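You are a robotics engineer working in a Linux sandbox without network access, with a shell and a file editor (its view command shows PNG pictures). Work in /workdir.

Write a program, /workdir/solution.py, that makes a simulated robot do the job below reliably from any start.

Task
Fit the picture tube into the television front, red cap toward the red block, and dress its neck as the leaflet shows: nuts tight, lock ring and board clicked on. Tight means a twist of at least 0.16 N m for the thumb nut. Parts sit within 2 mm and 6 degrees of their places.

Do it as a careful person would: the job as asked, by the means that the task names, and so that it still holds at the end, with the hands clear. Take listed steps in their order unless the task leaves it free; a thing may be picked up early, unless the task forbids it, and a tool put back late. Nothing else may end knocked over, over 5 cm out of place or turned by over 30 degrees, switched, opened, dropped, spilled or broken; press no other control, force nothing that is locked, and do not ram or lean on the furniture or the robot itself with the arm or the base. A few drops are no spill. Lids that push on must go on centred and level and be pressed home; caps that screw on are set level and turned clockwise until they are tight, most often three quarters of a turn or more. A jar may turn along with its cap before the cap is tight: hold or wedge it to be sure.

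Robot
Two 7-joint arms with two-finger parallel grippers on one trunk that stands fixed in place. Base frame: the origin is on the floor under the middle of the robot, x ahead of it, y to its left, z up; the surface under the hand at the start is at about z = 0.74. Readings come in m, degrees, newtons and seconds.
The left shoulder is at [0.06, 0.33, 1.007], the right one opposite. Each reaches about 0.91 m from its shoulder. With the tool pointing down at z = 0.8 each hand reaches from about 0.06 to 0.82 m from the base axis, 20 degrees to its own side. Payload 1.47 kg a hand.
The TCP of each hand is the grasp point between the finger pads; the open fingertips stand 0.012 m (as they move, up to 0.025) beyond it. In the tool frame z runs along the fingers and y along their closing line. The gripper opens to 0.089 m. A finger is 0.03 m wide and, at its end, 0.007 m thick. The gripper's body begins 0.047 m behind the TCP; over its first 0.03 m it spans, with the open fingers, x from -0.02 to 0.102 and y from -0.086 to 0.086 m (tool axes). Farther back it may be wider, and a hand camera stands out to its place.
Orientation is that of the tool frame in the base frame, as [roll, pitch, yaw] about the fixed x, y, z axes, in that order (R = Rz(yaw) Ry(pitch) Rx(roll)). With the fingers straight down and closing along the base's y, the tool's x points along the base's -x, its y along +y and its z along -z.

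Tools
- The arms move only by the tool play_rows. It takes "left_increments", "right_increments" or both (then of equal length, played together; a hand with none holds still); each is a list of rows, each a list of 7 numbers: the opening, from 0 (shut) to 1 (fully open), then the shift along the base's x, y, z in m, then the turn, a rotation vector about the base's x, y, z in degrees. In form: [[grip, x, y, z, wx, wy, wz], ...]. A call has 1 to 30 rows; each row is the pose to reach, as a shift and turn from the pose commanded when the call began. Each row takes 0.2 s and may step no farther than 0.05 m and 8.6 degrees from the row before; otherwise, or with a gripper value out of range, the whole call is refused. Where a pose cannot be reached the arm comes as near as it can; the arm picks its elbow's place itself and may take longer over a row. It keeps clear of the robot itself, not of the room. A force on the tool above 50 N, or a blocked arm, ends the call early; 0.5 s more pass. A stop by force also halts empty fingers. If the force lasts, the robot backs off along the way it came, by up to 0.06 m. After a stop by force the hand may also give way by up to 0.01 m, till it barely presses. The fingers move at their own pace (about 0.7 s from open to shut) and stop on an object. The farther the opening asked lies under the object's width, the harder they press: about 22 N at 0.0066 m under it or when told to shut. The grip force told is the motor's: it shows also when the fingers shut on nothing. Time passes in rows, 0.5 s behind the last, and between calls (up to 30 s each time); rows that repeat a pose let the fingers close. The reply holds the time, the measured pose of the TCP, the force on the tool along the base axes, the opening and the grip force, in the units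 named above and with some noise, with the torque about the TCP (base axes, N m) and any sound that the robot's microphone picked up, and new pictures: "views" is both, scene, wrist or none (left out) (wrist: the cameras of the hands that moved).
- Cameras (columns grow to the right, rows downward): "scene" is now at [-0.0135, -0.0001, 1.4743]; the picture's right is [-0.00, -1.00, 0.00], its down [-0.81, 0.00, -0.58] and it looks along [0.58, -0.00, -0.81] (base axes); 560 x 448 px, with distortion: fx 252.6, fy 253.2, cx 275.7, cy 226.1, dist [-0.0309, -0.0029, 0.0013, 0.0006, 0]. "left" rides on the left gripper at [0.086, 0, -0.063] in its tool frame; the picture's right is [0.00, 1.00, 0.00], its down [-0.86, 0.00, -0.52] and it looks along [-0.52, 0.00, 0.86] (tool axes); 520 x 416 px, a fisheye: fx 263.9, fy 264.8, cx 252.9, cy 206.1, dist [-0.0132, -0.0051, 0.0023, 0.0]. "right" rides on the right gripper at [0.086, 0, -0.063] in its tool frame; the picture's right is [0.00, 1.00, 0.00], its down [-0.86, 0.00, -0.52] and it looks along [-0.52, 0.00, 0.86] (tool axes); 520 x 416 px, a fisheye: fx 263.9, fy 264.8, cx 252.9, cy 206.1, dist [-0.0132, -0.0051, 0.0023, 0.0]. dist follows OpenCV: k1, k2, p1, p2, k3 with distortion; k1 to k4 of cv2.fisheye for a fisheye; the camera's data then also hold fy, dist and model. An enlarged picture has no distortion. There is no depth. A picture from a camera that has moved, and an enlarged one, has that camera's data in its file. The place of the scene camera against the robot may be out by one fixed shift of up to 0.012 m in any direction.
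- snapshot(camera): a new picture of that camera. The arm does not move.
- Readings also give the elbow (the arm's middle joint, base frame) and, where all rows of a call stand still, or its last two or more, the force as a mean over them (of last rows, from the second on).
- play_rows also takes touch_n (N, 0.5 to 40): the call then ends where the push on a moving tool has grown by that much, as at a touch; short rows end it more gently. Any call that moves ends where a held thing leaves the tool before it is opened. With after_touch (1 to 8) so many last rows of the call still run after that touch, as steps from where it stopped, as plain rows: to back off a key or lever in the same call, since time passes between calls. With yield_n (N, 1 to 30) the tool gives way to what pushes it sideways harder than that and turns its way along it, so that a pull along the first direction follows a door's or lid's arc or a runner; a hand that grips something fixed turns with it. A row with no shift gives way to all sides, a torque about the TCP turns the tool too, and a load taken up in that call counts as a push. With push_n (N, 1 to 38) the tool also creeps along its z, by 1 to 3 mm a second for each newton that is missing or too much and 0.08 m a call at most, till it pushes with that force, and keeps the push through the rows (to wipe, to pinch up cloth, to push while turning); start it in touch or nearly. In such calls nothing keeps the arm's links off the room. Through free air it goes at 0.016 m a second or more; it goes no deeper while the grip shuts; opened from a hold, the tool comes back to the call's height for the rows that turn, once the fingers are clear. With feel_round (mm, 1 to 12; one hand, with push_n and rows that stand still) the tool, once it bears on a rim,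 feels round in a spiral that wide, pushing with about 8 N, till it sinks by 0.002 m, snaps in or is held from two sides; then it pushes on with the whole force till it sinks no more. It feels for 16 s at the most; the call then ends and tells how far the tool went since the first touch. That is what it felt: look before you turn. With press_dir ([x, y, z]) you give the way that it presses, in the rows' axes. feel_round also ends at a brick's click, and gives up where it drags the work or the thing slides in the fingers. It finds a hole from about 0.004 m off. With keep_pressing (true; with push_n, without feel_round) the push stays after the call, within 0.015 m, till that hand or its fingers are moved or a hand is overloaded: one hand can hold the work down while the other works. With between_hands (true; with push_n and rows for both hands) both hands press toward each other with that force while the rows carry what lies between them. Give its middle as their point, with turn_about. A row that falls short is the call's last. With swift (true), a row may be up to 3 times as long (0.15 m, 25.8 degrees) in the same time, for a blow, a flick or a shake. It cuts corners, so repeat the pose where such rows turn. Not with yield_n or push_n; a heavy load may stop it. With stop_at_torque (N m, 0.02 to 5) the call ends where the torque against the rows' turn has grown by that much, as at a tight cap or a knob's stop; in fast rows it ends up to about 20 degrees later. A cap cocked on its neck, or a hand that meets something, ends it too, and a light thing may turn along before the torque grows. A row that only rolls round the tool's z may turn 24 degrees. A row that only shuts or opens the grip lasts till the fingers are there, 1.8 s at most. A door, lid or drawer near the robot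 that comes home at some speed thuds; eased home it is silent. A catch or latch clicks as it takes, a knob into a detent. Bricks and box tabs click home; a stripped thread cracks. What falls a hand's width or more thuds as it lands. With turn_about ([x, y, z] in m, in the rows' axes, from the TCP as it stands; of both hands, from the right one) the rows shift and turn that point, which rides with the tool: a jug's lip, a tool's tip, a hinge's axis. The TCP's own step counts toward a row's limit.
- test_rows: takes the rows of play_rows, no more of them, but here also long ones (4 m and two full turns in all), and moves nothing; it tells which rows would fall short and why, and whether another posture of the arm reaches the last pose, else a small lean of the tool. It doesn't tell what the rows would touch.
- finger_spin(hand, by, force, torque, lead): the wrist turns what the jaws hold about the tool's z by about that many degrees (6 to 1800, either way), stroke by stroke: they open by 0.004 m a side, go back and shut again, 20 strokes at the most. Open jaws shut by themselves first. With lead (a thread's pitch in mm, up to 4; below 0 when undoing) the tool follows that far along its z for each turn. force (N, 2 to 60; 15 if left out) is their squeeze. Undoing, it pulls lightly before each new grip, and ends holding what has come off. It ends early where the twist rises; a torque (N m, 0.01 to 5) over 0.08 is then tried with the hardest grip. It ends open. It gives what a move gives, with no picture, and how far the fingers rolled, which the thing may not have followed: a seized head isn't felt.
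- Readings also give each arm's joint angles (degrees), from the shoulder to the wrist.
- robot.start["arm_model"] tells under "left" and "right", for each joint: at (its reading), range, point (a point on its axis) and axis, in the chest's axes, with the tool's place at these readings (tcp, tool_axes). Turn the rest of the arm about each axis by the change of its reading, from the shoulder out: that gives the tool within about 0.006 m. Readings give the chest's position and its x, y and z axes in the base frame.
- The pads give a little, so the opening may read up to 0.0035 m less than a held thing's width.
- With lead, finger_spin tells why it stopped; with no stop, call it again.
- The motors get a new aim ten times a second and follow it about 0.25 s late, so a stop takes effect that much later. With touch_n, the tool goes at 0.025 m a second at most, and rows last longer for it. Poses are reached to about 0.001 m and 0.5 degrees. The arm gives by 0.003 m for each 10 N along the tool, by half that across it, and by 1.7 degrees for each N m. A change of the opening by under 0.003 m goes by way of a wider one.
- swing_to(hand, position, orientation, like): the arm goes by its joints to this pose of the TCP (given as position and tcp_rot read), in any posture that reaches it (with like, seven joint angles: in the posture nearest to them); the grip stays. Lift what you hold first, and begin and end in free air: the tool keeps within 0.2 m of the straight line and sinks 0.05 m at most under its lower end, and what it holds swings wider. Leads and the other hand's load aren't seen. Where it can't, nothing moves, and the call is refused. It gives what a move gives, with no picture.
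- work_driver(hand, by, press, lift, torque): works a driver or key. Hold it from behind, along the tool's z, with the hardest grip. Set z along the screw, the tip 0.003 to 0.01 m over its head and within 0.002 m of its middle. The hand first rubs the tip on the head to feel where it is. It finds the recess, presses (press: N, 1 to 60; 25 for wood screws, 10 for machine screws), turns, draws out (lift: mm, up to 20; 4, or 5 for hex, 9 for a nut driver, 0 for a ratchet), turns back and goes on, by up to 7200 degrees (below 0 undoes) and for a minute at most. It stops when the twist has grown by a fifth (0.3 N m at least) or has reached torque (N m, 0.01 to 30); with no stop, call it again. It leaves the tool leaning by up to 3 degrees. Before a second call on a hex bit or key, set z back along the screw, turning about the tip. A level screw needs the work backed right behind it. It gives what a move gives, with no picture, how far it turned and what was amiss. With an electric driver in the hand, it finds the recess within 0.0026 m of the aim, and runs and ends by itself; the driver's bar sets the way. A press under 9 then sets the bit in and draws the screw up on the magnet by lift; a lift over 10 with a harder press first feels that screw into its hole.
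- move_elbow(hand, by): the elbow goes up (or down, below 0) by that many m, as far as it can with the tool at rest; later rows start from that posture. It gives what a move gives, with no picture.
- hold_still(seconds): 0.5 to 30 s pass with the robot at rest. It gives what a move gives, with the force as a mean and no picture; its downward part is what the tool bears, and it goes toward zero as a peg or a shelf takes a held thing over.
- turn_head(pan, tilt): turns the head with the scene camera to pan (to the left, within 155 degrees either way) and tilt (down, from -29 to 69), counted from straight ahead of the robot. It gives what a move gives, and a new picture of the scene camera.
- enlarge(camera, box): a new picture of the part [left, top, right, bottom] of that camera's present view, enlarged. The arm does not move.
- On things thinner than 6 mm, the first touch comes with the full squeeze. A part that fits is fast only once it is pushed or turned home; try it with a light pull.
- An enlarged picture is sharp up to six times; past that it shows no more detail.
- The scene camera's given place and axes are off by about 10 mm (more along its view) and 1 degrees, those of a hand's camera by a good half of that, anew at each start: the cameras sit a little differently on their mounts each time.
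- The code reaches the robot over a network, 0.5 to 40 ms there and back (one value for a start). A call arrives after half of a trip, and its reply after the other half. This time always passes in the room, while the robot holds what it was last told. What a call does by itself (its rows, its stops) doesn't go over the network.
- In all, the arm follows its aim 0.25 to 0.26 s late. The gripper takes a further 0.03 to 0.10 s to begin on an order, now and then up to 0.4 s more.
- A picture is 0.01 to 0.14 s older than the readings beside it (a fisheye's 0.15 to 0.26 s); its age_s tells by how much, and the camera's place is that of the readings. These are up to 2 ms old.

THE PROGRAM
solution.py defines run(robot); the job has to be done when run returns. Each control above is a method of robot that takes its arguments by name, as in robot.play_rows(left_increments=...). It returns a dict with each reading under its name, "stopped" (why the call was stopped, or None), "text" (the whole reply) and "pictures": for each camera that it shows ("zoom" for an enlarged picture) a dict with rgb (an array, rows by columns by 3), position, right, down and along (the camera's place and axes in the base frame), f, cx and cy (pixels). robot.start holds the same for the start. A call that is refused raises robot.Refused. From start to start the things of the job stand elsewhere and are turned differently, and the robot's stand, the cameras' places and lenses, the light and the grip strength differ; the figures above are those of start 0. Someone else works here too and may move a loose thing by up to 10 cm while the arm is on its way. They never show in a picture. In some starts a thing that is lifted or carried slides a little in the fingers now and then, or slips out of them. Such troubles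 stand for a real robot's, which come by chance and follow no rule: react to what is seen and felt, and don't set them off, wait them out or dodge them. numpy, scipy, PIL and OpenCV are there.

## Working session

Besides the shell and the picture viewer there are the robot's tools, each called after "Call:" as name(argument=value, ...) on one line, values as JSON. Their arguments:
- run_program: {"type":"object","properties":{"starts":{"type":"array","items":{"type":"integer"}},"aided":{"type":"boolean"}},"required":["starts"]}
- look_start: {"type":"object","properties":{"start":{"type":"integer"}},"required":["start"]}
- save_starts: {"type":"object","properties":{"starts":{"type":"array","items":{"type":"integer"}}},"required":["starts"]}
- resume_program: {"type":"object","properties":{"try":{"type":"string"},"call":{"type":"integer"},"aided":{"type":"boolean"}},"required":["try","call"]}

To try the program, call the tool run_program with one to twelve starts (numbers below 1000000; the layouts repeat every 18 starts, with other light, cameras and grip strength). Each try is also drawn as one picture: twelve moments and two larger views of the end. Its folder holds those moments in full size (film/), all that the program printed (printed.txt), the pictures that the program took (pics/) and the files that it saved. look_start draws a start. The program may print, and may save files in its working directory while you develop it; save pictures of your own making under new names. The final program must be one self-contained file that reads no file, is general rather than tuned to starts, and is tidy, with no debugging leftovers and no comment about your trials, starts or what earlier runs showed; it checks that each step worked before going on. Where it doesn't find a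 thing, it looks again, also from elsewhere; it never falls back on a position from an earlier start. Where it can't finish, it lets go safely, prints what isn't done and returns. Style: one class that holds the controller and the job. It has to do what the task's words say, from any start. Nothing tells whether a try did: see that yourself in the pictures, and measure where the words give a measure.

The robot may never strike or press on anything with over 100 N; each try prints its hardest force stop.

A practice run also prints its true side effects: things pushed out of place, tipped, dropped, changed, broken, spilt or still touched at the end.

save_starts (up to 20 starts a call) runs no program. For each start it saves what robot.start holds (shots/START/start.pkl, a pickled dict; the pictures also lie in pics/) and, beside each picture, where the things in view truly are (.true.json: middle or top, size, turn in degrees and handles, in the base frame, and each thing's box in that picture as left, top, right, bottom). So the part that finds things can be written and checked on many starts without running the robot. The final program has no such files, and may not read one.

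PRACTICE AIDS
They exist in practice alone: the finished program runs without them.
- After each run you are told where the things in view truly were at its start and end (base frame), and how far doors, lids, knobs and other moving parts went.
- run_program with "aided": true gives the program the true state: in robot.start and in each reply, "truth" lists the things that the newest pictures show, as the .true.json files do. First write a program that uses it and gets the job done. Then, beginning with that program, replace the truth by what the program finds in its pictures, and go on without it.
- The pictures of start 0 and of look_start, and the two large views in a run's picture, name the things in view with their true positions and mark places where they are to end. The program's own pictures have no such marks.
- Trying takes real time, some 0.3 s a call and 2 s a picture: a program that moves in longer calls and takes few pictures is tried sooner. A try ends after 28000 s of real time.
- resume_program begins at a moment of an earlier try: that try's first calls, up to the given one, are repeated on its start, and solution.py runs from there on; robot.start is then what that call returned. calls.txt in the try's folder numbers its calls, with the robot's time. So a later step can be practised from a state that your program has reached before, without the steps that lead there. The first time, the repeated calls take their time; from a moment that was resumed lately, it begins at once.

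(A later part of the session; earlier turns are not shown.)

```bash
cd /workdir; ls runs | tail -20; ls runs/018_start22; cat runs/018_start22/log.txt | cut -c1-200 | head -230
```

```text
015_start0
015_start1
015_start10
015_start12
015_start13
015_start15
015_start16
015_start2
015_start4
015_start6
015_start7
015_start8
016_start3
017_start3
018_start18
018_start21
018_start22
018_start26
018_start28
018_start31
calls.txt
film.png
log.txt
moves.txt
printed.txt
solution.py
top_15.jpg
views.pkl
  15.2   search television front 1.57 546 202 | 0.79 373 -354 | 0.75 814 171 | 0.72 803 -160 | 0.68 766 465 | 0.66 567 -333
  15.2   search picture tube 1.37 571 470 | 0.74 409 -160 | 0.72 409 193 | 0.70 232 -22 | 0.68 232 -208 | 0.64 447 21
  15.2   search thumb nut 1.77 423 376 | 1.75 423 437 | 1.74 423 500 | 1.71 423 562 | 0.79 527 693 | 0.75 409 550
  15.2   search coil 1.72 642 -173 | 1.00 250 464 | 0.99 241 -27 | 0.99 584 498 | 0.98 805 -13 | 0.96 247 -254
  15.2   search yoke 1.27 594 -34 | 0.68 581 274 | 0.66 577 118 | 0.66 228 -353 | 0.66 246 95 | 0.66 248 595
  15.2   search purple ring 1.77 496 -128 | 1.76 421 -58 | 0.80 498 13 | 0.77 421 -128 | 0.74 496 -198 | 0.73 421 13
  15.2   search red ring 1.80 498 13 | 1.76 421 -128 | 0.79 479 199 | 0.78 421 -58 | 0.77 496 -128 | 0.74 496 -198
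  15.2   search blue ring 1.74 496 -198 | 1.72 421 13 | 0.80 498 13 | 0.78 421 -58 | 0.77 421 -128 | 0.77 496 -128
  15.2   search spacer 1.85 498 -58 | 0.74 421 -58 | 0.73 498 13 | 0.73 421 -128 | 0.72 496 -128 | 0.69 421 13
  15.2   search lock ring 1.53 413 -197 | 1.14 486 -57 | 1.05 789 189 | 1.02 266 655 | 0.99 642 525 | 0.94 221 462
  15.2   search board 1.52 531 615 | 0.86 265 522 | 0.86 265 614 | 0.84 705 171 | 0.83 486 283 | 0.82 775 -47
  40.3   see#1 television front sc 0.00 kept (33.03 -27.70 1.49 y0.9 t0.8) 1.00 free (-0.00 0.00 0.00 y0.0 t0.0) 1.00 FREE @ 518.2 169.4 741.5 y-89.1 t0.8
  46.5   see#2 television front sc 0.00 kept (-2.77 -9.64 0.30 y0.2 t0.5) 0.96 free (0.00 0.00 0.00 y-0.0 t0.0) 0.96 FREE @ 508.5 172.0 741.8 y-88.9 t0.5
  52.7   see#3 television front sc 0.00 kept (2.38 6.02 -1.66 y0.1 t0.4) 0.96 free (0.00 0.00 0.00 y0.0 t0.0) 0.96 FREE @ 514.6 169.7 740.1 y-88.8 t0.4
  54.6   !! right n21  at 548.5 113.5 979.9 y61.2 t17.4 err [ 45.5 -54.2  -0.2] F [0.2, 0.4, 0.1] M [0.01, 0.04, -0.01] w 88.9 J7 -16  the arm fell short
  55.5   see#4 television front sc 0.00 kept (-0.24 0.94 -0.11 y-0.1 t0.3) 0.96 free (-0.00 0.00 0.00 y-0.0 t0.0) 0.96 FREE @ 515.5 170.0 740.0 y-88.9 t0.3
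  60.1   see#5 television front sc 0.00 kept (1.75 3.63 3.60 y-0.1 t0.7) 0.98 free (0.00 0.00 0.00 y0.0 t0.0) 0.98 FREE @ 519.2 168.3 743.6 y-89.0 t0.7
  60.1 calib right [ 0.54 -1.82 -5.94  0.36  0.37  0.88] rms 0.22 in 0.99 514.3 173.2 746.9 y-89.8 t0.0
  71.9   see#6 television front sc 0.00 kept (-4.95 4.38 7.58 y0.3 t0.5) 0.99 free (-0.00 0.00 0.00 y0.0 t0.0) 0.99 FREE @ 518.6 178.1 754.4 y-89.5 t0.5
  78.4   see#7 television front sc 0.00 kept (12.01 -1.52 -1.87 y-0.1 t0.4) 0.99 free (-0.00 0.00 0.00 y-0.0 t0.0) 0.99 FREE @ 517.2 166.1 752.6 y-89.6 t0.4
  84.5   see#8 television front sc 0.00 kept (-8.71 2.70 2.00 y0.0 t0.4) 0.94 free (0.00 0.00 -0.00 y0.0 t0.0) 0.94 FREE @ 519.9 174.8 754.6 y-89.6 t0.4
  90.7   see#9 television front sc 0.00 kept (-4.03 -10.54 -1.41 y-0.1 t0.5) 0.96 free (0.00 0.00 0.00 y0.0 t0.0) 0.96 FREE @ 509.3 178.8 753.2 y-89.6 t0.5
  96.3   see#10 television front sc 0.00 kept (-2.21 9.76 -2.47 y-0.0 t0.6) 0.95 free (0.00 -0.00 0.00 y0.0 t0.0) 0.95 FREE @ 519.0 181.1 750.7 y-89.7 t0.6
  96.3 calib left [-5.74  3.95  5.82 -0.41  0.17  0.19] rms 0.34 in 0.99 514.4 173.3 746.9 y-89.8 t0.0
  96.3 ===== picture tube (0, 0, 4)
  96.3 plan picture tube left cost 0.10 tw 17>49 lean 0  0.0s
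 100.2   see#11 picture tube sc 1.17 kept (7.53 -6.41 0.00 y0.2 t0.0) 0.94 free (-0.07 -0.10 -0.35 y-0.0 t0.1) 0.96  @ 533.2 433.6 746.9 y-89.8 t0.0
 100.2 plan picture tube left cost 0.09 tw 18>49 lean 0  0.0s
 118.4   see#12 picture tube sc 0.85 kept (0.09 0.19 -0.01 y0.5 t0.0) 0.80 free (-0.08 0.09 -0.67 y-0.0 t0.5) 0.82  @ 513.6 173.2 771.9 y-89.5 t0.2
 118.4   load change (0.09 0.19 -0.01 y0.5 t0.0) w 21.8 F 21.8
 118.4   see#13 television front sc 0.00 kept (-0.29 0.29 0.00 y0.0 t0.0) 0.84 free (0.00 0.00 0.00 y0.0 t0.0) 0.84 FREE @ 514.7 173.6 746.9 y-89.8 t0.0
 126.2   insert picture tube left 0.10 clicked False
 130.0   see#14 picture tube sc 1.00 kept (0.35 -0.13 0.00 y0.0 t0.0) 0.91 free (-0.02 -0.12 -0.52 y-0.0 t0.1) 0.92  @ 514.6 173.2 750.9 y-89.8 t0.0
 130.0   PLACED (0.35 -0.13 0.00 y0.0 t0.0)
 130.0 ===== thumb nut (82.0, 66.0, 32)
 130.0 plan thumb nut left cost 0.11 tw 12>-5 lean 0  0.1s
 134.8   see#15 thumb nut sc 1.81 kept (-2.91 -2.98 0.00 y0.2 t0.0) 1.00 free (0.31 0.01 0.43 y-0.0 t0.0) 1.00  @ 389.0 342.8 746.9 y15.2 t0.0
 134.8 plan thumb nut left cost 0.04 tw 13>-5 lean 0  0.0s
 151.4   see#16 thumb nut sc 1.57 kept (-0.65 -0.14 -0.00 y-7.0 t0.0) 0.80 free (0.45 0.04 0.64 y0.1 t0.5) 0.98  @ 579.9 92.6 791.7 y-36.7 t0.1
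 151.4   load change (-0.65 -0.14 -0.00 y-7.0 t0.0) w 21.2 F 22.2
 151.4   see#17 television front sc 0.00 kept (0.61 0.42 0.00 y-0.1 t0.0) 0.76 free (0.00 0.00 0.00 y-0.0 t0.0) 0.76 FREE @ 515.1 173.0 746.9 y-89.9 t0.0
 157.6   insert thumb nut left -0.90 clicked False
 280.3   steps 2010:0.04 2020:-0.02 2030:0.03 2040:0.03 2050:0.02 2060:0.04 2070:0.01 2080:0.01 2090:0.00 2100:0.04 2110:0.03 2120:-0.01 2130:0.01 2140:0.04 2150:0.02 2160:0.04 2170:0.02 2180:0.07 219
 297.1   verify grip 0.02 w 22.6 0.17 0.05 -0.01 -0.01 -0.06 0.25 0.20 0.21 0.17 0.16 0.13 0.07 w 23.0
 309.3   verify grip 0.07 w 23.1 0.14 0.15 0.05 -0.10 -0.06 0.19 0.31 w 21.4
 314.0   see#18 thumb nut sc 1.63 kept (0.57 -3.51 0.00 y-0.4 t0.0) 0.91 free (-0.39 -0.64 -1.18 y-0.1 t0.1) 0.91  @ 580.1 87.8 773.9 y-30.3 t0.0
 314.0   PLACED (0.57 -3.51 0.00 y-0.4 t0.0)
 314.0 ===== thumb nut (-82.0, -66.0, 32)
 314.0 plan thumb nut left cost 0.25 tw 32>11 lean 0  0.0s
 320.5   see#19 thumb nut sc 1.74 kept (-3.60 -4.28 0.00 y0.4 t0.0) 0.99 free (0.07 0.08 0.14 y-0.1 t0.1) 0.99  @ 388.7 402.9 746.9 y15.4 t0.0
 320.5 plan thumb nut left cost 0.20 tw 33>11 lean 0  0.0s
 333.6   see#20 thumb nut sc 1.63 kept (-0.11 -0.27 -0.00 y0.2 t0.0) 0.94 free (-0.15 -0.02 -0.16 y-0.4 t0.2) 0.96  @ 449.3 254.4 791.5 y-29.6 t0.3
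 333.6   load change (-0.11 -0.27 -0.00 y0.2 t0.0) w 23.1 F 21.8
 333.6   see#21 television front sc 0.00 kept (2.78 -0.29 0.00 y-0.9 t0.0) 0.81 free (0.00 0.00 0.00 y0.0 t0.0) 0.81 FREE @ 514.8 170.2 746.9 y-90.8 t0.0
 339.1   insert thumb nut left 2.20 clicked False
 341.7   see#22 thumb nut sc 1.63 kept (0.03 0.01 -0.00 y0.8 t0.0) 0.78 free (-0.45 -0.27 0.01 y-0.8 t1.6) 0.96  @ 449.6 253.0 791.2 y-29.8 t0.2
 341.7   load change (0.03 0.01 -0.00 y0.8 t0.0) w 23.1 F 22.0
 341.7   see#23 television front sc 0.00 kept (-0.16 -0.25 0.00 y-0.1 t0.0) 0.86 free (0.00 0.00 0.00 y0.0 t0.0) 0.86 FREE @ 514.6 170.4 746.9 y-90.9 t0.0
 347.5   insert thumb nut left -0.20 clicked False
 452.5   slow total 2120 None 0.02
 459.4   slow total 2197 stopped in row 12 (l -0.12
 472.5   verify grip -0.01 w 22.5 0.14 0.14 0.11 0.07 0.06 -0.03 0.13 0.24 0.30 w 21.6
 486.9   verify grip 0.05 w 21.3 0.35 0.24 0.20 0.14 0.15 0.07 0.03 -0.06 -0.03 0.27 w 21.2
 490.3   see#24 thumb nut sc 1.70 kept (-0.41 1.23 0.00 y-11.2 t0.0) 0.97 free (0.18 -0.62 -1.06 y-0.1 t0.1) 0.96  @ 450.1 254.6 773.9 y-42.0 t0.0
 490.3   PLACED (-0.41 1.23 0.00 y-11.2 t0.0)
 490.3 ===== thumb nut (-82.0, 66.0, 32)
 490.3 plan thumb nut left cost 0.12 tw 52>38 lean 0  0.1s
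 493.8   see#25 thumb nut sc 1.81 kept (-0.28 -8.63 0.00 y0.4 t0.0) 1.00 free (-0.01 0.09 0.23 y-0.1 t0.2) 1.00  @ 388.5 462.9 746.9 y-14.6 t0.0
 493.8 plan thumb nut left cost 0.07 tw 53>38 lean 0  0.1s
 507.4   see#26 thumb nut sc 1.55 kept (0.19 -0.15 0.00 y-0.0 t0.0) 0.96 free (-0.02 -0.26 -0.06 y-0.0 t0.6) 0.96  @ 581.7 251.2 792.3 y-60.7 t0.3
 507.4   load change (0.19 -0.15 0.00 y-0.0 t0.0) w 22.3 F 22.0
 507.4   see#27 television front sc 0.00 kept (-0.63 -0.24 0.00 y-0.1 t0.0) 0.78 free (0.00 0.00 0.00 y0.0 t0.0) 0.78 FREE @ 514.3 171.0 746.9 y-91.0 t0.0
 513.6   insert thumb nut left -0.20 clicked False
 633.0   steps 2010:-0.03 2020:0.01 2030:0.06 2040:0.01 2050:0.00 2060:0.03 2070:0.02 2080:0.00 2090:0.02 2100:0.04 2110:0.03 2120:0.04 2130:0.01 2140:0.02 2150:0.00 2160:0.04 2170:0.03 2180:0.04 2190
 643.8   verify grip 0.01 w 22.8 0.11 0.14 0.07 0.05 -0.04 0.19 0.32 w 21.5
 654.5   verify grip 0.06 w 22.8 0.18 0.14 0.06 0.02 0.02 0.04 0.28 w 21.5
 657.9   see#28 thumb nut sc 1.70 kept (-0.01 0.90 0.00 y5.8 t0.0) 0.92 free (0.39 -0.57 -1.09 y-0.6 t0.3) 0.94  @ 582.5 252.3 773.9 y-55.2 t0.0
 657.9   PLACED (-0.01 0.90 0.00 y5.8 t0.0)
 657.9 ===== thumb nut (82.0, -66.0, 32)
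 657.9 plan thumb nut left cost 0.32 tw 44>31 lean 0  0.1s
 661.9   see#29 thumb nut sc 1.81 kept (-5.31 -8.81 0.00 y0.3 t0.0) 1.00 free (0.05 0.13 0.23 y-0.1 t0.2) 1.00  @ 388.2 522.8 746.9 y15.3 t0.0
 661.9 plan thumb nut left cost 0.23 tw 45>31 lean 0  0.1s
 678.0   see#30 thumb nut sc 1.44 kept (-0.02 -0.30 -0.00 y1.7 t0.0) 0.88 free (0.05 0.01 0.06 y0.1 t0.2) 0.88  @ 447.5 90.0 791.5 y-59.2 t0.2
 678.0   load change (-0.02 -0.30 -0.00 y1.7 t0.0) w 22.0 F 21.6
 678.0   see#31 television front sc 0.00 kept (0.44 0.01 0.00 y-0.3 t0.0) 0.78 free (0.00 0.00 0.00 y0.0 t0.0) 0.78 FREE @ 514.3 170.6 746.9 y-91.2 t0.0
 683.9   insert thumb nut left -0.50 clicked False
 771.7   slow total 2187 stopped in row 19 (l -0.15
 789.4   verify grip -0.02 w 21.7 -0.03 0.19 0.20 0.24 0.17 0.21 0.10 0.19 0.09 0.02 -0.07 0.10 w 21.5
 798.7   verify grip 0.03 w 22.8 0.04 -0.06 0.08 0.33 0.28 w 21.8
 802.8   see#32 thumb nut sc 1.60 kept (0.75 0.41 0.00 y2.4 t0.0) 0.92 free (-0.39 -0.58 -1.12 y-0.3 t0.1) 0.92  @ 447.3 89.5 773.9 y-58.9 t0.0
 802.8   PLACED (0.75 0.41 0.00 y2.4 t0.0)
 807.5   see#33 television front sc 0.00 kept (0.50 -0.09 0.00 y-0.0 t0.0) 0.87 free (-0.00 0.00 0.00 y-0.0 t0.0) 0.87 FREE @ 514.2 170.1 746.9 y-91.3 t0.0
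 812.1   see#34 television front sc 0.00 kept (-0.50 0.19 0.00 y-0.0 t0.0) 0.90 free (0.00 0.00 0.00 y-0.0 t0.0) 0.90 FREE @ 514.4 170.5 746.9 y-91.3 t0.0
 812.1 neck [[-0.12, -0.2, 0.0], [0.2, -0.26, 0.0]]
 812.1 ===== coil (0, 0, 34)
 812.1 plan coil right cost 5.45 tw 138>85 lean 0 RELAY 341.1 91.2 746.9 y-135.0 t0.0 1.1s
 826.4   see#35 coil sc 1.56 kept (-5.94 -2.32 0.00 y-0.7 t0.0) 0.89 free (0.03 -0.02 0.47 y0.0 t0.1) 0.89  @ 611.3 -196.4 746.9 y-123.1 t0.0
 826.4 plan coil right cost 5.16 tw 137>82 lean 0 RELAY 341.1 141.2 746.9 y-135.0 t0.0 0.8s
 848.9 plan coil left cost 2.76 tw -10>16 lean 9  0.0s
 862.4   see#36 coil sc 1.19 kept (-0.46 2.75 0.00 y-0.1 t0.0) 0.53 free (0.11 -0.98 0.23 y-0.0 t1.4) 0.62 FREE @ 342.6 141.2 747.1 y-135.2 t1.4
 862.4 plan coil left cost 3.32 tw -10>16 lean 9  0.0s
 877.6   see#37 coil sc 0.79 kept (0.49 0.96 -0.01 y0.7 t0.0) 0.49 free (-0.24 -0.57 -0.13 y-0.4 t0.4) 0.48  @ 514.5 170.3 947.5 y-90.5 t0.4
 891.2 plan coil left cost 2.96 tw 82>16 lean 9  0.0s
 892.8   see#38 coil sc 1.34 kept (-0.11 -2.22 0.00 y-0.1 t0.0) 0.73 free (0.01 0.97 -0.11 y-0.1 t1.2) 0.73  @ 565.9 339.3 746.9 y-0.1 t0.0
 892.8 plan coil left cost 2.96 tw 82>16 lean 9  0.0s
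 909.1   see#39 coil sc 0.82 kept (0.29 -0.19 0.00 y0.0 t0.0) 0.61 free (-0.22 -0.12 0.10 y0.7 t0.5) 0.66  @ 513.3 170.6 946.6 y-91.0 t0.1
 909.1   load change (0.29 -0.19 0.00 y0.0 t0.0) w 18.1 F 22.3
 909.1   see#40 television front sc 0.00 kept (-0.08 -0.29 0.00 y0.0 t0.0) 0.86 free (0.00 0.00 0.00 y0.0 t0.0) 0.86 FREE @ 514.2 170.6 746.9 y-91.3 t0.0
 929.9   insert coil left 0.42 clicked False
 935.2   see#41 coil sc 1.52 kept (-0.43 0.30 0.00 y-0.1 t0.0) 0.89 free (0.00 -0.03 0.16 y0.0 t0.3) 0.92  @ 514.2 171.0 780.9 y-91.4 t0.0
 935.2   PLACED (-0.43 0.30 0.00 y-0.1 t0.0)
 935.2 ===== yoke (0, 0, 78)
 935.2 plan yoke left cost 2.02 tw 8>18 lean 0  0.4s
 939.8   see#42 yoke sc 1.12 kept (-1.81 5.09 0.00 y0.0 t0.0) 0.86 free (0.12 -0.18 0.25 y-0.0 t0.1) 0.86  @ 560.6 -57.7 746.9 y0.0 t0.0
 939.8 plan yoke left cost 2.01 tw 8>18 lean 0  0.5s
 956.0   see#43 yoke sc 0.80 kept (-0.37 0.12 0.00 y0.0 t0.0) 0.71 free (0.22 -0.15 0.29 y0.0 t0.0) 0.77  @ 514.0 170.3 945.3 y28.7 t0.1
 956.0   load change (-0.37 0.12 0.00 y-0.0 t0.0) w 27.2 F 21.2
 956.0   see#44 television front sc 0.00 kept (0.06 0.06 0.00 y0.0 t0.0) 0.80 free (0.00 0.00 0.00 y0.0 t0.0) 0.80 FREE @ 514.2 170.6 746.9 y-91.3 t0.0
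 972.2   insert yoke left -0.10 clicked False
 976.0   see#45 yoke sc 1.05 kept (0.21 -0.36 0.00 y0.0 t0.0) 0.74 free (0.29 -0.18 0.33 y0.0 t0.2) 0.82  @ 514.4 170.3 824.9 y28.7 t0.0
 976.0   PLACED (0.21 -0.36 0.00 y0.0 t0.0)
 976.0 ===== purple ring (0, 0, 118)
 976.0 plan purple ring left cost 6.72 tw 50>-72 lean 0  0.0s
 981.7   see#46 purple ring sc 1.79 kept (1.65 5.58 0.00 y0.2 t0.0) 0.96 free (0.10 -0.01 0.14 y-0.0 t0.1) 0.96  @ 465.9 -152.0 754.9 y0.2 t0.0
 981.7 plan purple ring left cost 7.57 tw 50>-72 lean 0  0.0s
 996.9   see#47 purple ring sc 1.57 kept (-0.40 -0.12 0.00 y-0.0 t0.0) 0.42 free (0.72 -0.18 0.96 y-0.0 t3.4) 0.93 FREE @ 514.3 171.0 947.6 y-91.2 t3.6
 996.9   load change (0.33 -0.30 0.96 y-0.0 t3.4) w 40.7 F 22.3
 996.9   see#48 television front sc 0.00 kept (0.11 -0.10 0.00 y0.0 t0.0) 0.92 free (0.00 0.00 0.00 y0.0 t0.0) 0.92 FREE @ 514.1 170.5 746.9 y-91.2 t0.0
1009.0   insert purple ring left 0.28 clicked False
1013.0   see#49 purple ring sc 0.95 kept (0.26 -0.10 0.00 y-0.1 t0.0) 0.95 free (-0.33 0.14 0.01 y-0.1 t2.7) 0.90  @ 513.8 170.2 864.9 y-91.4 t0.0
1013.0   PLACED (0.26 -0.10 0.00 y-0.1 t0.0)
1013.0 ===== purple ring (0, 0, 121)
1013.0 plan purple ring left cost 5.91 tw 52>-72 lean 0  0.0s
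1018.6   see#50 purple ring sc 1.75 kept (1.47 5.41 0.00 y0.2 t0.0) 0.96 free (0.06 -0.00 0.08 y0.0 t0.1) 0.96  @ 390.9 -82.3 754.9 y0.2 t0.0
1018.6 plan purple ring left cost 6.48 tw 51>-72 lean 0  0.0s
1034.0   see#51 purple ring sc 1.58 kept (-1.81 -0.06 -0.00 y-0.3 t0.0) 0.47 free (0.55 -0.19 0.77 y-0.0 t3.2) 0.94 FREE @ 512.8 171.9 947.1 y-91.0 t3.2
1034.0   load change (-1.27 -0.26 0.76 y-0.3 t3.2) w 41.1 F 21.9
1034.0   see#52 television front sc 0.00 kept (0.14 -0.50 0.00 y-0.0 t0.0) 0.92 free (0.00 0.00 0.00 y-0.0 t0.0) 0.92 FREE @ 513.6 170.3 746.9 y-91.3 t0.0
1046.2   insert purple ring left 0.18 clicked False
1050.0   see#53 purple ring sc 0.96 kept (0.28 0.29 0.00 y-0.1 t0.0) 0.83 free (-0.31 0.04 -0.50 y0.0 t0.8) 0.82  @ 513.7 170.0 867.9 y-91.4 t0.0
1050.0   PLACED (0.28 0.29 0.00 y-0.1 t0.0)
1050.0 ===== red ring (0, 0, 124)
1050.0 plan red ring left cost 4.19 tw 40>-72 lean 0  0.0s
1055.5   see#54 red ring sc 1.79 kept (-0.40 4.02 0.00 y0.2 t0.0) 0.96 free (0.04 -0.01 0.05 y-0.0 t0.3) 0.95  @ 465.5 -12.2 754.9 y0.2 t0.0
1055.5 plan red ring left cost 2.76 tw 40>-72 lean 0  0.0s
1070.9   see#55 red ring sc 1.57 kept (-0.80 -0.07 0.00 y0.4 t0.0) 0.30 free (0.77 -0.32 1.58 y-0.1 t6.2) 0.94 FREE @ 512.9 170.8 947.6 y-90.9 t6.1
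1070.9   load change (-0.03 -0.38 1.58 y0.3 t6.2) w 40.8 F 21.7
1070.9   see#56 television front sc 0.00 kept (-0.43 0.20 0.00 y-0.0 t0.0) 0.92 free (-0.00 0.00 0.00 y-0.0 t0.0) 0.92 FREE @ 513.8 170.7 746.9 y-91.3 t0.0
1082.7   insert red ring left 2.26 clicked False
1087.5   see#57 red ring sc 1.67 kept (0.00 0.02 -0.00 y-0.0 t0.0) 0.97 free (-0.10 0.02 -0.10 y0.0 t0.1) 0.96  @ 512.9 170.2 945.2 y-91.3 t0.2
1087.5   load change (0.00 0.02 -0.00 y-0.0 t0.0) w 40.8 F 21.4
1087.5   see#58 television front sc 0.00 kept (0.18 0.14 0.00 y0.0 t0.0) 0.91 free (0.00 0.00 0.00 y-0.0 t0.0) 0.91 FREE @ 514.0 170.6 746.9 y-91.2 t0.0
1098.9   insert red ring left 1.85 clicked False
1104.2   see#59 red ring sc 1.67 kept (-0.03 0.01 0.00 y0.0 t0.0) 0.95 free (-0.06 0.01 -0.06 y0.0 t0.0) 0.95  @ 513.5 171.0 945.5 y-91.3 t0.4
1104.2   load change (-0.03 0.01 0.00 y0.0 t0.0) w 40.8 F 21.6
1104.2   see#60 television front sc 0.00 kept (0.22 0.05 0.00 y-0.0 t0.0) 0.91 free (0.00 -0.00 0.00 y-0.0 t0.0) 0.91 FREE @ 514.0 170.3 746.9 y-91.3 t0.0
1116.3   insert red ring left -0.35 clicked False
1120.1   see#61 red ring sc 0.98 kept (0.25 0.19 0.00 y-0.7 t0.0) 0.96 free (-0.35 0.04 -0.62 y0.1 t0.8) 0.96  @ 514.0 170.1 870.9 y-92.0 t0.0
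1120.1   PLACED (0.25 0.19 0.00 y-0.7 t0.0)
1120.1 ===== red ring (0, 0, 127)
1120.1 plan red ring left cost 4.31 tw 56>-72 lean 0  0.0s
1125.9   see#62 red ring sc 1.82 kept (1.91 5.01 0.00 y0.3 t0.0) 0.99 free (-0.13 0.01 -0.19 y-0.0 t0.1) 0.98  @ 391.3 -152.6 754.9 y0.3 t0.0
1125.9 plan red ring left cost 2.40 tw 56>-72 lean 0  0.0s
1141.3   see#63 red ring sc 1.62 kept (-0.34 -0.19 0.00 y-0.2 t0.0) 0.64 free (0.31 0.10 0.43 y-0.0 t1.9) 0.95 FREE @ 514.1 170.3 946.3 y-91.3 t2.0
1141.3   load change (-0.02 -0.10 0.44 y-0.2 t1.9) w 40.9 F 21.9
1141.3   see#64 television front sc 0.00 kept (0.15 -0.14 0.00 y-0.0 t0.0) 0.92 free (0.00 0.00 0.00 y-0.0 t0.0) 0.92 FREE @ 513.9 170.2 746.9 y-91.3 t0.0
1152.8   insert red ring left -1.05 clicked False
1156.7   see#65 red ring sc 0.95 kept (-0.02 -0.79 0.00 y-0.4 t0.0) 0.80 free (0.01 -0.01 -0.05 y-0.0 t0.2) 0.77  @ 512.8 170.2 873.9 y-91.6 t0.0
1156.7   PLACED (-0.02 -0.79 0.00 y-0.4 t0.0)
1156.7 ===== blue ring (0, 0, 130)
1156.7 plan blue ring left cost 0.93 tw 54>-72 lean 0  0.0s
1162.2   see#66 blue ring sc 1.78 kept (2.32 5.55 0.00 y0.3 t0.0) 0.92 free (0.12 -0.02 0.17 y-0.0 t0.1) 0.92  @ 466.6 -221.9 754.9 y0.3 t0.0
1162.2 plan blue ring left cost 0.68 tw 54>-72 lean 0  0.0s
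1177.4   see#67 blue ring sc 1.61 kept (-0.97 -0.13 -0.00 y-0.1 t0.0) 0.43 free (0.75 -0.14 0.82 y0.0 t3.1) 0.94 FREE @ 513.1 171.1 947.4 y-91.3 t3.3
1177.4   load change (-0.23 -0.27 0.82 y-0.1 t3.1) w 41.1 F 21.5
1177.4   see#68 television front sc 0.00 kept (-0.23 -0.20 0.00 y-0.0 t0.0) 0.92 free (0.00 0.00 0.00 y-0.0 t0.0) 0.92 FREE @ 513.7 170.4 746.9 y-91.3 t0.0
1189.0   insert blue ring left -0.26 clicked False
1192.8   see#69 blue ring sc 1.05 kept (0.06 0.10 0.00 y-0.5 t0.0) 0.95 free (-0.05 0.01 -0.14 y-0.0 t0.1) 0.94  @ 513.5 170.3 876.9 y-91.7 t0.0
1192.8   PLACED (0.06 0.10 0.00 y-0.5 t0.0)
1192.8 ===== blue ring (0, 0, 133)
1192.8 plan blue ring left cost 0.58 tw 46>-72 lean 0  0.0s
1198.9   see#70 blue ring sc 1.77 kept (0.92 3.90 0.00 y0.2 t0.0) 0.95 free (0.02 -0.00 0.03 y-0.0 t0.1) 0.95  @ 390.3 -12.3 754.9 y0.2 t0.0
1198.9 plan blue ring left cost 0.35 tw 46>-72 lean 0  0.0s
1214.7   see#71 blue ring sc 1.59 kept (0.06 -0.12 0.00 y-0.4 t0.0) 0.59 free (0.11 -0.10 0.19 y-0.0 t2.3) 0.94 FREE @ 513.0 170.8 946.6 y-91.2 t2.1
1214.7   load change (0.16 -0.22 0.19 y-0.4 t2.3) w 40.8 F 21.7
1214.7   see#72 television front sc 0.00 kept (-0.03 0.17 0.00 y0.0 t0.0) 0.92 free (-0.00 0.00 0.00 y-0.0 t0.0) 0.92 FREE @ 513.8 170.5 746.9 y-91.3 t0.0
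1225.5   insert blue ring left 0.50 clicked False
1229.3   see#73 blue ring sc 1.03 kept (0.24 -0.12 0.00 y-0.2 t0.0) 0.81 free (-0.09 0.00 -0.27 y-0.0 t0.2) 0.81  @ 513.5 170.2 879.9 y-91.5 t0.0
1229.3   PLACED (0.24 -0.12 0.00 y-0.2 t0.0)
1229.3 ===== spacer (0, 0, 136)
1229.3 plan spacer left cost 0.08 tw -44>-42 lean 0  0.1s
1233.9   see#74 spacer sc 1.88 kept (-0.35 5.53 0.00 y0.0 t0.0) 0.94 free (0.01 0.29 -0.37 y0.0 t0.3) 0.94  @ 465.6 -82.2 754.9 y0.0 t0.0
1233.9 plan spacer left cost 0.03 tw -45>-42 lean 0  0.1s
1248.4   see#75 spacer sc 1.28 kept (-0.42 0.79 -0.00 y0.0 t0.0) 0.51 free (0.33 -0.28 0.57 y-0.0 t2.9) 0.92 FREE @ 513.3 171.0 946.6 y28.9 t2.9
1248.4   load change (-0.08 0.51 0.57 y-0.0 t2.9) w 39.0 F 21.8
1248.4   see#76 television front sc 0.00 kept (0.17 0.37 0.00 y-0.0 t0.0) 0.88 free (0.00 0.00 0.00 y-0.0 t0.0) 0.88 FREE @ 514.2 170.3 746.9 y-91.3 t0.0
1258.7   insert spacer left 0.10 clicked False
1262.5   see#77 spacer sc 1.20 kept (-0.20 -0.71 0.00 y0.0 t0.0) 1.00 free (-0.02 0.23 -0.40 y0.0 t0.5) 1.00  @ 514.1 169.5 882.9 y28.7 t0.0
1262.5   PLACED (-0.20 -0.71 0.00 y0.0 t0.0)
1262.5 ===== lock ring (0, 0, 140)
1262.5 plan lock ring left cost 0.06 tw -30>-42 lean 0  0.1s
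1268.5   see#78 lock ring sc 1.64 kept (9.89 3.30 0.00 y0.0 t0.0) 0.85 free (0.06 0.24 -0.28 y-0.0 t0.1) 0.85  @ 391.0 -222.5 746.9 y0.0 t0.0
1268.5 plan lock ring left cost 0.04 tw -31>-42 lean 0  0.1s
1284.2   see#79 lock ring sc 1.51 kept (-0.18 0.05 0.00 y0.0 t0.0) 0.85 free (-0.01 -0.02 0.03 y-0.0 t0.1) 0.86  @ 513.6 169.7 946.6 y28.8 t0.4
1284.2   load change (-0.18 0.05 0.00 y-0.0 t0.0) w 38.2 F 21.8
1284.2   see#80 television front sc 0.00 kept (-0.08 -0.00 0.00 y0.0 t0.0) 0.87 free (0.00 0.00 0.00 y-0.0 t0.0) 0.87 FREE @ 514.2 170.4 746.9 y-91.3 t0.0
1294.4   !! left n33 {'touch_n': 12.0} at 514.6 170.0 914.2 y-61.3 t0.3 err [0.1 0.3 6. ] F [-0.6, 0.0, 0.7] M [0.0, -0.01, -0.01] w 38.2 J7 -59 snap stopped in row 30 (left hand): the force on the to
1294.4   insert lock ring left -0.20 clicked True
1297.8   see#81 lock ring sc 1.27 kept (0.05 0.27 0.00 y-0.0 t0.0) 0.76 free (0.07 -0.64 0.63 y0.0 t1.1) 0.79  @ 513.9 170.6 886.9 y28.7 t0.0
1297.8   PLACED (0.05 0.27 0.00 y-0.0 t0.0)
1297.8 ===== board (0, 0, 181)
1297.8 plan board left cost 0.20 tw -30>-72 lean 0  0.0s
1303.0   see#82 board sc 1.37 kept (-5.96 -12.80 0.00 y0.1 t0.0) 0.77 free (1.00 0.02 -0.45 y0.2 t1.7) 0.74  @ 493.2 573.2 746.9 y0.1 t0.0
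1303.0 plan board left cost 0.10 tw -29>18 lean 0  0.0s
1319.0   see#83 board sc 1.12 kept (0.14 -0.31 -0.00 y-0.1 t0.0) 0.92 free (-0.14 -0.50 0.35 y-0.2 t3.3) 0.74  @ 513.0 170.1 946.8 y-91.4 t0.1
1319.0   load change (0.14 -0.31 -0.00 y-0.1 t0.0) w 25.9 F 22.1
1319.0   see#84 television front sc 0.00 kept (-0.05 0.02 0.00 y0.0 t0.0) 0.90 free (0.00 -0.00 0.00 y-0.0 t0.0) 0.90 FREE @ 514.2 170.4 746.9 y-91.3 t0.0
1326.6   !! left n17 {'touch_n': 16.0} at 514.0 170.7 968.5 y-1.3 t0.1 err [0.1 0.2 6.5] F [-5.5, 0.3, 12.6] M [0.04, 0.12, 0.01] w 25.9 J7 -6 snap 
1326.6   insert board left -1.10 clicked True
1330.9   see#85 board sc 1.57 kept (-0.22 0.94 0.00 y0.0 t0.0) 0.64 free (0.21 -0.88 -1.30 y-0.1 t0.3) 0.92 FREE @ 514.1 170.4 926.6 y-91.3 t0.3
1330.9   PLACED (-0.01 0.07 -1.30 y-0.1 t0.3)
1335.2 end; cpu 70
```

```bash
cd /workdir; grep -n "" runs/018_start22/moves.txt | sed -n '22,75p' | cut -c1-220; echo; grep -n "fell short" runs/018_*/moves.txt runs/017*/moves.txt | cut -c1-260
```

```text
22:  95.4 left n19  at 507.4 260.3 979.1 y1.5 t20.0 err [ 0.1 -0.6  0.4] F [0.0, -0.4, 0.9] M [-0.01, -0.04, 0.0] w 88.8 J7 -6  
23:  96.3 left n2  at 507.4 260.3 979.1 y1.5 t20.0 err [ 0.1 -0.6  0.4] F [0.4, -0.4, -0.2] M [-0.01, 0.03, -0.02] w 88.8 J7 -6  
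24: 100.2 left n13  at 539.9 441.3 981.6 y29.8 t0.3 err [0.3 0.2 0.5] F [-0.4, -0.7, -0.4] M [-0.01, -0.03, 0.01] w 38.6 J7 14  
25: 101.9 left n2  at 533.4 434.1 981.8 y30.3 t0.3 err [0.2 0.5 0.7] F [-0.9, -0.1, -0.3] M [-0.01, -0.01, 0.0] w 38.6 J7 16  
26: 103.8 left n7  at 533.6 433.4 960.0 y30.3 t0.3 err [ 0.4 -0.2 -0.1] F [-0.6, -0.5, 0.3] M [0.01, -0.01, 0.02] w 38.6 J7 15  
27: 111.2 left n32 {'touch_n': 4.0} at 532.9 433.6 904.6 y30.3 t0.3 err [-0.3  0.   0.5] F [-0.2, 0.0, 0.1] M [0.02, 0.01, 0.02] w 38.6 J7 11  
28: 112.5 left n3  at 533.2 433.0 904.6 y29.8 t0.3 err [-0.  -0.6  0.5] F [0.9, -1.4, 0.3] M [0.0, -0.01, -0.04] w 21.8 J7 10  
29: 114.7 left n8  at 532.5 434.0 944.1 y29.8 t0.3 err [-0.7  0.4 -0. ] F [0.7, -0.1, -6.8] M [0.01, 0.05, -0.02] w 21.8 J7 13  
30: 118.4 left n16  at 513.0 172.8 929.6 y30.0 t0.2 err [-0.4  0.1  0. ] F [-0.5, 0.6, -6.2] M [0.02, -0.02, -0.01] w 21.8 J7 47  
31: 121.1 left n2  at 513.0 173.0 929.6 y29.5 t0.2 err [-0.5 -0.1  0. ] F [0.7, 0.9, -6.8] M [0.04, 0.01, 0.04] w 21.8 J7 46  
32: 122.8 left n6  at 513.1 173.2 922.6 y29.5 t0.2 err [-0.4  0.1  0. ] F [0.7, -0.8, -6.3] M [0.0, 0.0, 0.02] w 21.8 J7 46  
33: 126.2 left n17 {'touch_n': 8.0} at 513.7 173.0 908.7 y29.5 t0.2 err [ 0.2 -0.1  4.9] F [1.1, 0.4, -5.4] M [-0.07, 0.04, 0.04] w 21.8 J7 46  stopped in row 14 (left hand): the force on the tool changed by as much as w
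34: 127.1 left n1  at 513.9 173.0 909.1 y30.1 t0.2 err [0.2 0.  0.4] F [-0.5, 0.1, -0.3] M [0.02, 0.02, -0.02] w 38.2 J7 46  
35: 130.0 left n12  at 513.6 172.7 986.0 y30.0 t0.3 err [ 0.1 -0.4  0.4] F [-0.9, -0.7, -0.4] M [0.01, 0.0, 0.02] w 38.2 J7 49  
36: 134.8 left n18  at 391.1 346.9 816.5 y15.5 t0.1 err [0.  0.5 0.4] F [-1.0, 0.4, 0.0] M [-0.02, -0.02, 0.0] w 38.2 J7 26  
37: 136.0 left n2  at 388.9 342.8 816.6 y15.5 t0.1 err [-0.1  0.   0.5] F [0.3, -0.4, 0.3] M [0.0, -0.01, 0.0] w 38.2 J7 27  
38: 137.9 left n7  at 389.3 342.7 795.6 y15.5 t0.1 err [ 0.3 -0.1  0.5] F [0.8, 0.0, -0.4] M [-0.01, 0.03, -0.02] w 38.2 J7 24  
39: 141.6 left n16 {'touch_n': 4.0} at 388.5 343.1 778.6 y15.1 t0.3 err [-0.5  0.3 -0.5] F [-0.4, -0.5, -0.3] M [0.04, 0.0, -0.04] w 38.2 J7 20  
40: 143.1 left n3  at 388.6 343.0 778.5 y15.1 t0.4 err [-0.4  0.2 -0.6] F [0.4, -0.1, 0.4] M [-0.01, -0.03, -0.03] w 21.2 J7 20  
41: 145.2 left n8  at 388.4 342.4 815.4 y15.1 t0.3 err [-0.6 -0.4 -0.7] F [-0.2, 0.7, 0.3] M [0.02, 0.02, -0.01] w 21.2 J7 27  
42: 151.4 left n28  at 580.3 92.5 823.3 y-29.7 t0.1 err [-0.5  0.5 -0.2] F [0.5, -1.0, -0.8] M [0.02, -0.02, 0.0] w 21.2 J7 -18  
43: 153.6 left n3  at 581.3 91.7 823.4 y-22.9 t0.1 err [-0.4  0.6 -0.1] F [0.0, -0.1, -0.6] M [0.0, -0.04, -0.03] w 21.2 J7 -12  
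44: 155.3 left n6  at 581.4 90.8 816.1 y-23.0 t0.1 err [-0.3 -0.3 -0.4] F [-0.8, 0.3, 0.1] M [-0.03, 0.02, 0.01] w 21.2 J7 -12  
45: 157.6 left n12 {'touch_n': 2.5} at 581.4 91.7 809.6 y-22.5 t0.3 err [-0.3  0.6  2. ] F [-0.7, 0.1, -0.8] M [-0.02, 0.05, 0.01] w 21.2 J7 -12  stopped in row 9 (left hand): the force on the tool changed by as much as 
46: 159.7 left n7 {'swift': True} at 582.2 90.1 811.2 y67.0 t0.3 err [ 0.5 -1.   1. ] F [0.6, 0.3, 0.0] M [0.01, -0.01, 0.0] w 32.1 J7 70  
47: 161.0 left n3  at 581.5 91.5 811.0 y67.0 t0.4 err [-0.2  0.4  0.8] F [-1.5, 1.3, 1.4] M [0.02, 0.06, 0.02] w 21.2 J7 70  
48: 164.9 left n17 {'stop_at_torque': 0.15, 'swift': True} at 581.9 91.8 810.4 y-173.1 t0.1 err [0.2 0.7 0.2] F [-1.8, 2.6, -0.3] M [0.03, -0.03, 0.01] w 21.2 J7 -149  
49: 168.2 left n13 {'swift': True} at 582.1 90.5 810.1 y67.1 t0.2 err [ 0.4 -0.6  0.6] F [0.6, 0.3, 0.8] M [-0.02, 0.03, 0.0] w 32.5 J7 69  
50: 169.7 left n3  at 581.8 91.0 810.4 y67.2 t0.2 err [ 0.1 -0.1  0.9] F [-1.3, 0.6, 0.3] M [0.01, 0.03, 0.03] w 22.8 J7 70  
51: 173.6 left n17 {'stop_at_torque': 0.15, 'swift': True} at 581.2 91.6 809.7 y-173.2 t0.1 err [-0.5  0.5  0.2] F [-4.0, 2.5, 1.1] M [0.0, -0.07, 0.03] w 21.0 J7 -150  
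52: 177.3 left n13 {'swift': True} at 581.6 90.7 809.2 y67.0 t0.2 err [-0.1 -0.4  0.3] F [-1.0, 0.6, -0.5] M [-0.01, 0.06, 0.03] w 32.3 J7 70  
53: 178.7 left n3  at 581.9 91.1 809.2 y67.0 t0.1 err [ 0.2 -0.   0.3] F [-1.5, 1.0, 0.2] M [0.06, 0.01, -0.02] w 22.9 J7 70  
54: 183.3 left n17 {'stop_at_torque': 0.15, 'swift': True} at 581.9 90.4 808.0 y-173.0 t0.1 err [ 0.2 -0.7 -0.9] F [0.8, 0.0, -1.9] M [-0.01, -0.04, -0.03] w 22.4 J7 -148  
55: 186.6 left n13 {'swift': True} at 582.5 90.8 810.5 y67.0 t0.2 err [ 0.8 -0.3  2.3] F [0.1, 0.1, 0.1] M [-0.01, 0.0, 0.0] w 32.3 J7 70  
56: 188.1 left n3  at 582.5 91.8 810.4 y67.1 t0.2 err [0.8 0.7 2.2] F [-1.6, 1.6, -0.4] M [-0.01, -0.02, 0.02] w 22.7 J7 70  
57: 192.0 left n17 {'stop_at_torque': 0.15, 'swift': True} at 581.4 90.8 809.7 y-173.3 t0.4 err [-0.3 -0.3  1.5] F [-1.4, -1.7, 1.3] M [0.0, -0.02, 0.03] w 22.7 J7 -149  
58: 195.3 left n13 {'swift': True} at 583.0 91.6 808.9 y67.0 t0.2 err [1.3 0.5 1.4] F [-0.4, -0.1, -0.4] M [0.01, 0.03, 0.0] w 31.7 J7 70  
59: 197.4 left n3  at 581.9 91.6 809.3 y67.1 t0.2 err [0.2 0.5 1.8] F [-0.6, 0.3, 2.3] M [-0.02, 0.03, 0.05] w 21.2 J7 70  
60: 201.3 left n17 {'stop_at_torque': 0.15, 'swift': True} at 581.0 90.6 808.4 y-173.1 t0.2 err [-0.7 -0.5  0.9] F [-2.9, 0.6, 2.4] M [-0.02, -0.07, -0.02] w 21.2 J7 -149  
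61: 204.6 left n13 {'swift': True} at 582.7 90.7 807.2 y67.4 t0.3 err [ 1.  -0.4  0.3] F [-0.6, 0.4, -0.7] M [0.01, 0.01, 0.01] w 32.7 J7 70  
62: 206.1 left n3  at 581.7 90.9 807.3 y66.8 t0.2 err [-0.  -0.2  0.4] F [-2.4, 0.9, 1.1] M [0.02, 0.08, 0.01] w 23.1 J7 70  
63: 210.0 left n17 {'stop_at_torque': 0.15, 'swift': True} at 582.1 90.8 806.1 y-172.9 t0.2 err [ 0.4 -0.3 -0.8] F [-0.1, -0.4, -0.4] M [0.01, 0.0, -0.02] w 22.6 J7 -149  
64: 213.3 left n13 {'swift': True} at 582.4 90.6 806.9 y67.3 t0.1 err [ 0.7 -0.5  0.7] F [0.1, -0.2, -1.0] M [0.04, 0.05, 0.02] w 32.3 J7 70  
65: 214.8 left n3  at 582.3 91.7 806.9 y66.9 t0.1 err [0.6 0.6 0.7] F [-0.5, 2.6, 0.5] M [0.02, 0.0, 0.01] w 22.6 J7 69  
66: 218.7 left n17 {'stop_at_torque': 0.15, 'swift': True} at 581.3 91.0 805.9 y-173.1 t0.3 err [-0.4 -0.1 -0.3] F [-2.6, 0.2, -0.3] M [0.01, 0.01, 0.02] w 22.6 J7 -149  
67: 222.3 left n13 {'swift': True} at 582.4 90.6 806.6 y67.2 t0.1 err [ 0.7 -0.5  1.1] F [1.3, -0.4, -0.5] M [-0.01, 0.03, 0.0] w 32.7 J7 70  
68: 223.6 left n3  at 582.2 91.0 805.5 y67.3 t0.1 err [ 0.5 -0.1 -0. ] F [-1.3, -0.2, 0.8] M [0.0, -0.03, 0.05] w 21.5 J7 70  
69: 228.2 left n17 {'stop_at_torque': 0.15, 'swift': True} at 582.3 90.7 805.0 y-172.8 t0.2 err [ 0.6 -0.4 -0.5] F [1.5, -0.6, -0.3] M [-0.03, -0.06, -0.03] w 21.5 J7 -148  
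70: 232.3 left n13 {'swift': True} at 581.8 90.9 805.4 y67.2 t0.2 err [ 0.1 -0.2  0.2] F [-0.2, -0.3, 0.2] M [-0.03, 0.0, -0.01] w 32.5 J7 70  
71: 233.6 left n3  at 581.9 90.9 805.4 y67.2 t0.2 err [ 0.2 -0.2  0.2] F [0.6, -0.8, 0.1] M [0.0, -0.02, 0.02] w 22.7 J7 70  
72: 235.5 left n7 {'stop_at_torque': 0.15, 'swift': True} at 582.0 90.7 805.1 y-13.0 t0.2 err [ 0.3 -0.4 -0.1] F [-0.3, 0.1, 0.8] M [0.0, -0.02, 0.02] w 22.7 J7 -3  
73: 237.4 left n6 {'swift': True} at 581.8 90.6 805.5 y67.0 t0.1 err [ 0.1 -0.5  0.3] F [0.2, 1.0, 0.1] M [-0.01, 0.0, 0.01] w 33.1 J7 70  
74: 238.9 left n3  at 581.7 90.4 805.7 y67.0 t0.1 err [-0.  -0.7  0.5] F [-0.8, -0.4, 0.1] M [0.0, 0.06, 0.01] w 21.2 J7 70  
75: 240.2 left n4  at 581.6 90.4 805.7 y57.2 t0.1 err [-0.1 -0.7  0.5] F [0.0, -3.0, -0.4] M [0.02, 0.04, 0.04] w 21.2 J7 61  

runs/018_start22/moves.txt:9:  54.6 right n21  at 548.5 113.5 979.9 y61.2 t17.4 err [ 45.5 -54.2  -0.2] F [0.2, 0.4, 0.1] M [0.01, 0.04, -0.01] w 88.9 J7 -16  the arm fell short
runs/018_start26/moves.txt:9:  54.9 right n21  at 508.0 139.2 988.7 y75.2 t15.1 err [ 42.2 -55.2  -0.6] F [0.6, -0.5, -0.6] M [-0.02, 0.0, -0.04] w 88.6 J7 -24  the arm fell short
runs/018_start26/moves.txt:19:  80.2 right n21  at 512.2 136.6 988.9 y71.3 t16.2 err [ 46.5 -57.8  -0.6] F [-0.6, 0.2, -0.2] M [-0.02, 0.01, -0.03] w 88.6 J7 -20  the arm fell short
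runs/018_start26/moves.txt:29: 105.3 right n22  at 510.4 138.1 988.4 y73.4 t15.3 err [ 44.6 -56.3  -0.9] F [0.0, -0.7, -0.2] M [0.02, 0.0, -0.01] w 88.6 J7 -22  the arm fell short
runs/018_start28/moves.txt:9:  51.5 right n21  at 627.5 9.5 977.7 y49.7 t17.3 err [ 32.6 -59.6  -0.1] F [0.2, -0.2, 0.1] M [-0.03, -0.04, 0.0] w 88.8 J7 -20  the arm fell short
runs/018_start31/moves.txt:9:  53.0 right n22  at 523.3 131.3 975.8 y74.8 t14.6 err [ 39.9 -55.3  -0.5] F [0.4, 0.1, -0.2] M [-0.01, -0.03, 0.02] w 88.9 J7 -25  the arm fell short
runs/018_start31/moves.txt:401: 986.2 right n38  at 458.9 168.2 1019.8 y16.2 t8.4 err [ 171.  -112.8  220.6] F [0.0, 0.6, 0.1] M [0.01, -0.05, 0.05] w 18.0 J7 36  the arm fell short
```

```bash
cd /workdir; awk '$1>975 && $1<1055' runs/018_start22/moves.txt | cut -c1-200; tail -5 runs/018_start22/calls.txt | cut -c1-300; wc -l runs/018_start22/calls.txt
```

```text
 976.0 left n12  at 513.8 170.6 970.4 y-1.3 t0.2 err [-0.5 -0.  -0.8] F [-0.1, 1.7, -1.2] M [0.0, -0.02, 0.02] w 43.9 J7 -5  
 981.7 left n24  at 463.4 -157.5 805.5 y-0.2 t0.1 err [-0.8  0.1 -0.5] F [-0.3, 0.6, -0.3] M [0.02, -0.03, 0.01] w 57.3 J7 23  
 983.0 left n2  at 465.0 -152.7 806.3 y0.3 t0.1 err [-0.9 -0.7  0.3] F [-0.2, 0.4, 0.2] M [-0.01, 0.01, 0.02] w 57.3 J7 23  
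 984.9 left n7  at 464.4 -151.9 784.2 y0.3 t0.2 err [-1.5  0.1 -0.8] F [-0.7, 0.0, 0.4] M [-0.02, 0.0, -0.04] w 57.3 J7 22  
 987.8 left n12 {'touch_n': 4.0} at 466.9 -151.9 775.8 y0.3 t0.1 err [1.  0.1 0.8] F [-0.7, -0.5, -0.1] M [0.0, -0.03, -0.05] w 57.3 J7 22  
 989.1 left n3  at 466.9 -151.9 775.8 y0.3 t0.1 err [1.  0.1 0.8] F [-0.5, 0.6, 0.4] M [-0.03, -0.02, 0.04] w 40.7 J7 22  
 991.0 left n7  at 467.7 -151.6 806.0 y0.3 t0.1 err [1.8 0.4 0. ] F [-0.3, 0.1, -0.4] M [0.01, -0.01, 0.01] w 40.7 J7 23  
 996.9 left n27  at 514.7 170.4 967.6 y-91.2 t0.2 err [0.7 0.8 0.8] F [0.7, 0.4, -0.2] M [-0.03, -0.01, -0.02] w 40.7 J7 -81  
 998.8 left n2  at 514.3 169.2 966.9 y-91.3 t3.3 err [ 1.3 -0.6  1.1] F [0.8, -0.1, 0.9] M [0.03, 0.02, -0.01] w 40.7 J7 -76  
1000.5 left n6  at 514.6 169.9 959.1 y-91.2 t3.3 err [1.6 0.1 0.3] F [0.3, 0.0, -0.2] M [-0.03, 0.01, 0.0] w 40.7 J7 -77  
1009.0 left n37 {'touch_n': 4.0} at 512.7 169.8 890.1 y-91.2 t3.3 err [-0.3  0.   0.3] F [0.1, -0.5, 2.2] M [0.02, 0.04, 0.02] w 40.7 J7 -85  
1009.9 left n1  at 512.6 169.8 890.1 y-91.2 t3.3 err [-0.4  0.   0.3] F [0.1, 0.1, 0.1] M [-0.01, -0.01, 0.02] w 56.9 J7 -85  
1013.0 left n13  at 512.4 170.3 970.3 y-91.2 t3.3 err [-0.6  0.5 -0.5] F [0.4, -0.5, -0.4] M [0.0, 0.02, 0.01] w 56.9 J7 -78  
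1018.6 left n24  at 388.4 -87.7 805.6 y0.0 t0.1 err [-1.   0.  -0.4] F [0.8, 0.0, -0.8] M [0.01, -0.03, 0.01] w 56.9 J7 16  
1020.0 left n2  at 389.9 -82.0 805.5 y0.0 t0.1 err [-1.   0.3 -0.5] F [0.4, 0.3, -0.6] M [0.0, 0.0, -0.02] w 56.9 J7 16  
1021.9 left n7  at 390.2 -82.5 784.4 y0.0 t0.1 err [-0.7 -0.2 -0.6] F [-0.1, 0.1, -0.4] M [0.0, 0.03, -0.01] w 56.9 J7 15  
1024.8 left n12 {'touch_n': 4.0} at 390.9 -82.7 776.0 y0.5 t0.1 err [ 0.  -0.4  1. ] F [-0.6, -0.1, -0.9] M [-0.01, 0.01, 0.0] w 56.9 J7 15  
1026.1 left n3  at 390.5 -82.4 775.9 y0.5 t0.3 err [-0.4 -0.1  0.9] F [-0.5, -0.6, -0.2] M [0.01, 0.01, 0.02] w 41.1 J7 15  
1028.0 left n7  at 391.0 -82.1 806.7 y0.5 t0.3 err [0.1 0.2 0.7] F [1.0, -0.2, -0.6] M [-0.03, 0.04, -0.01] w 41.1 J7 16  
1034.0 left n27  at 513.0 171.0 967.4 y-90.7 t0.4 err [-0.9  0.1  0.5] F [-0.3, -0.9, -0.9] M [0.01, 0.01, 0.01] w 41.1 J7 -80  
1036.2 left n2  at 512.8 169.6 966.9 y-90.8 t3.3 err [0.3 0.2 0.8] F [-0.6, -0.5, 0.1] M [-0.02, 0.04, 0.0] w 41.1 J7 -78  
1038.0 left n6  at 512.1 169.4 959.3 y-90.8 t3.3 err [-0.4 -0.   0.2] F [0.6, 0.6, -0.4] M [-0.02, -0.01, 0.02] w 41.1 J7 -78  
1046.2 left n36 {'touch_n': 4.0} at 512.8 169.4 893.3 y-90.8 t3.2 err [ 0.3 -0.   0.2] F [0.3, -0.4, -0.5] M [0.01, -0.02, -0.02] w 41.1 J7 -85  
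1047.1 left n1  at 512.8 169.4 893.3 y-90.8 t3.2 err [ 0.3 -0.   0.2] F [-1.1, -0.2, 0.5] M [0.05, 0.04, 0.0] w 56.4 J7 -85  
1050.0 left n12  at 513.3 169.7 971.4 y-90.8 t3.2 err [0.8 0.3 0.3] F [-0.6, -0.9, 1.1] M [0.01, -0.01, 0.01] w 56.4 J7 -77  
651 1326.6 s play_rows
652 1328.4 s play_rows
653 1330.9 s play_rows
654 1330.9 s enlarge
655 1335.2 s play_rows
655 runs/018_start22/calls.txt
```

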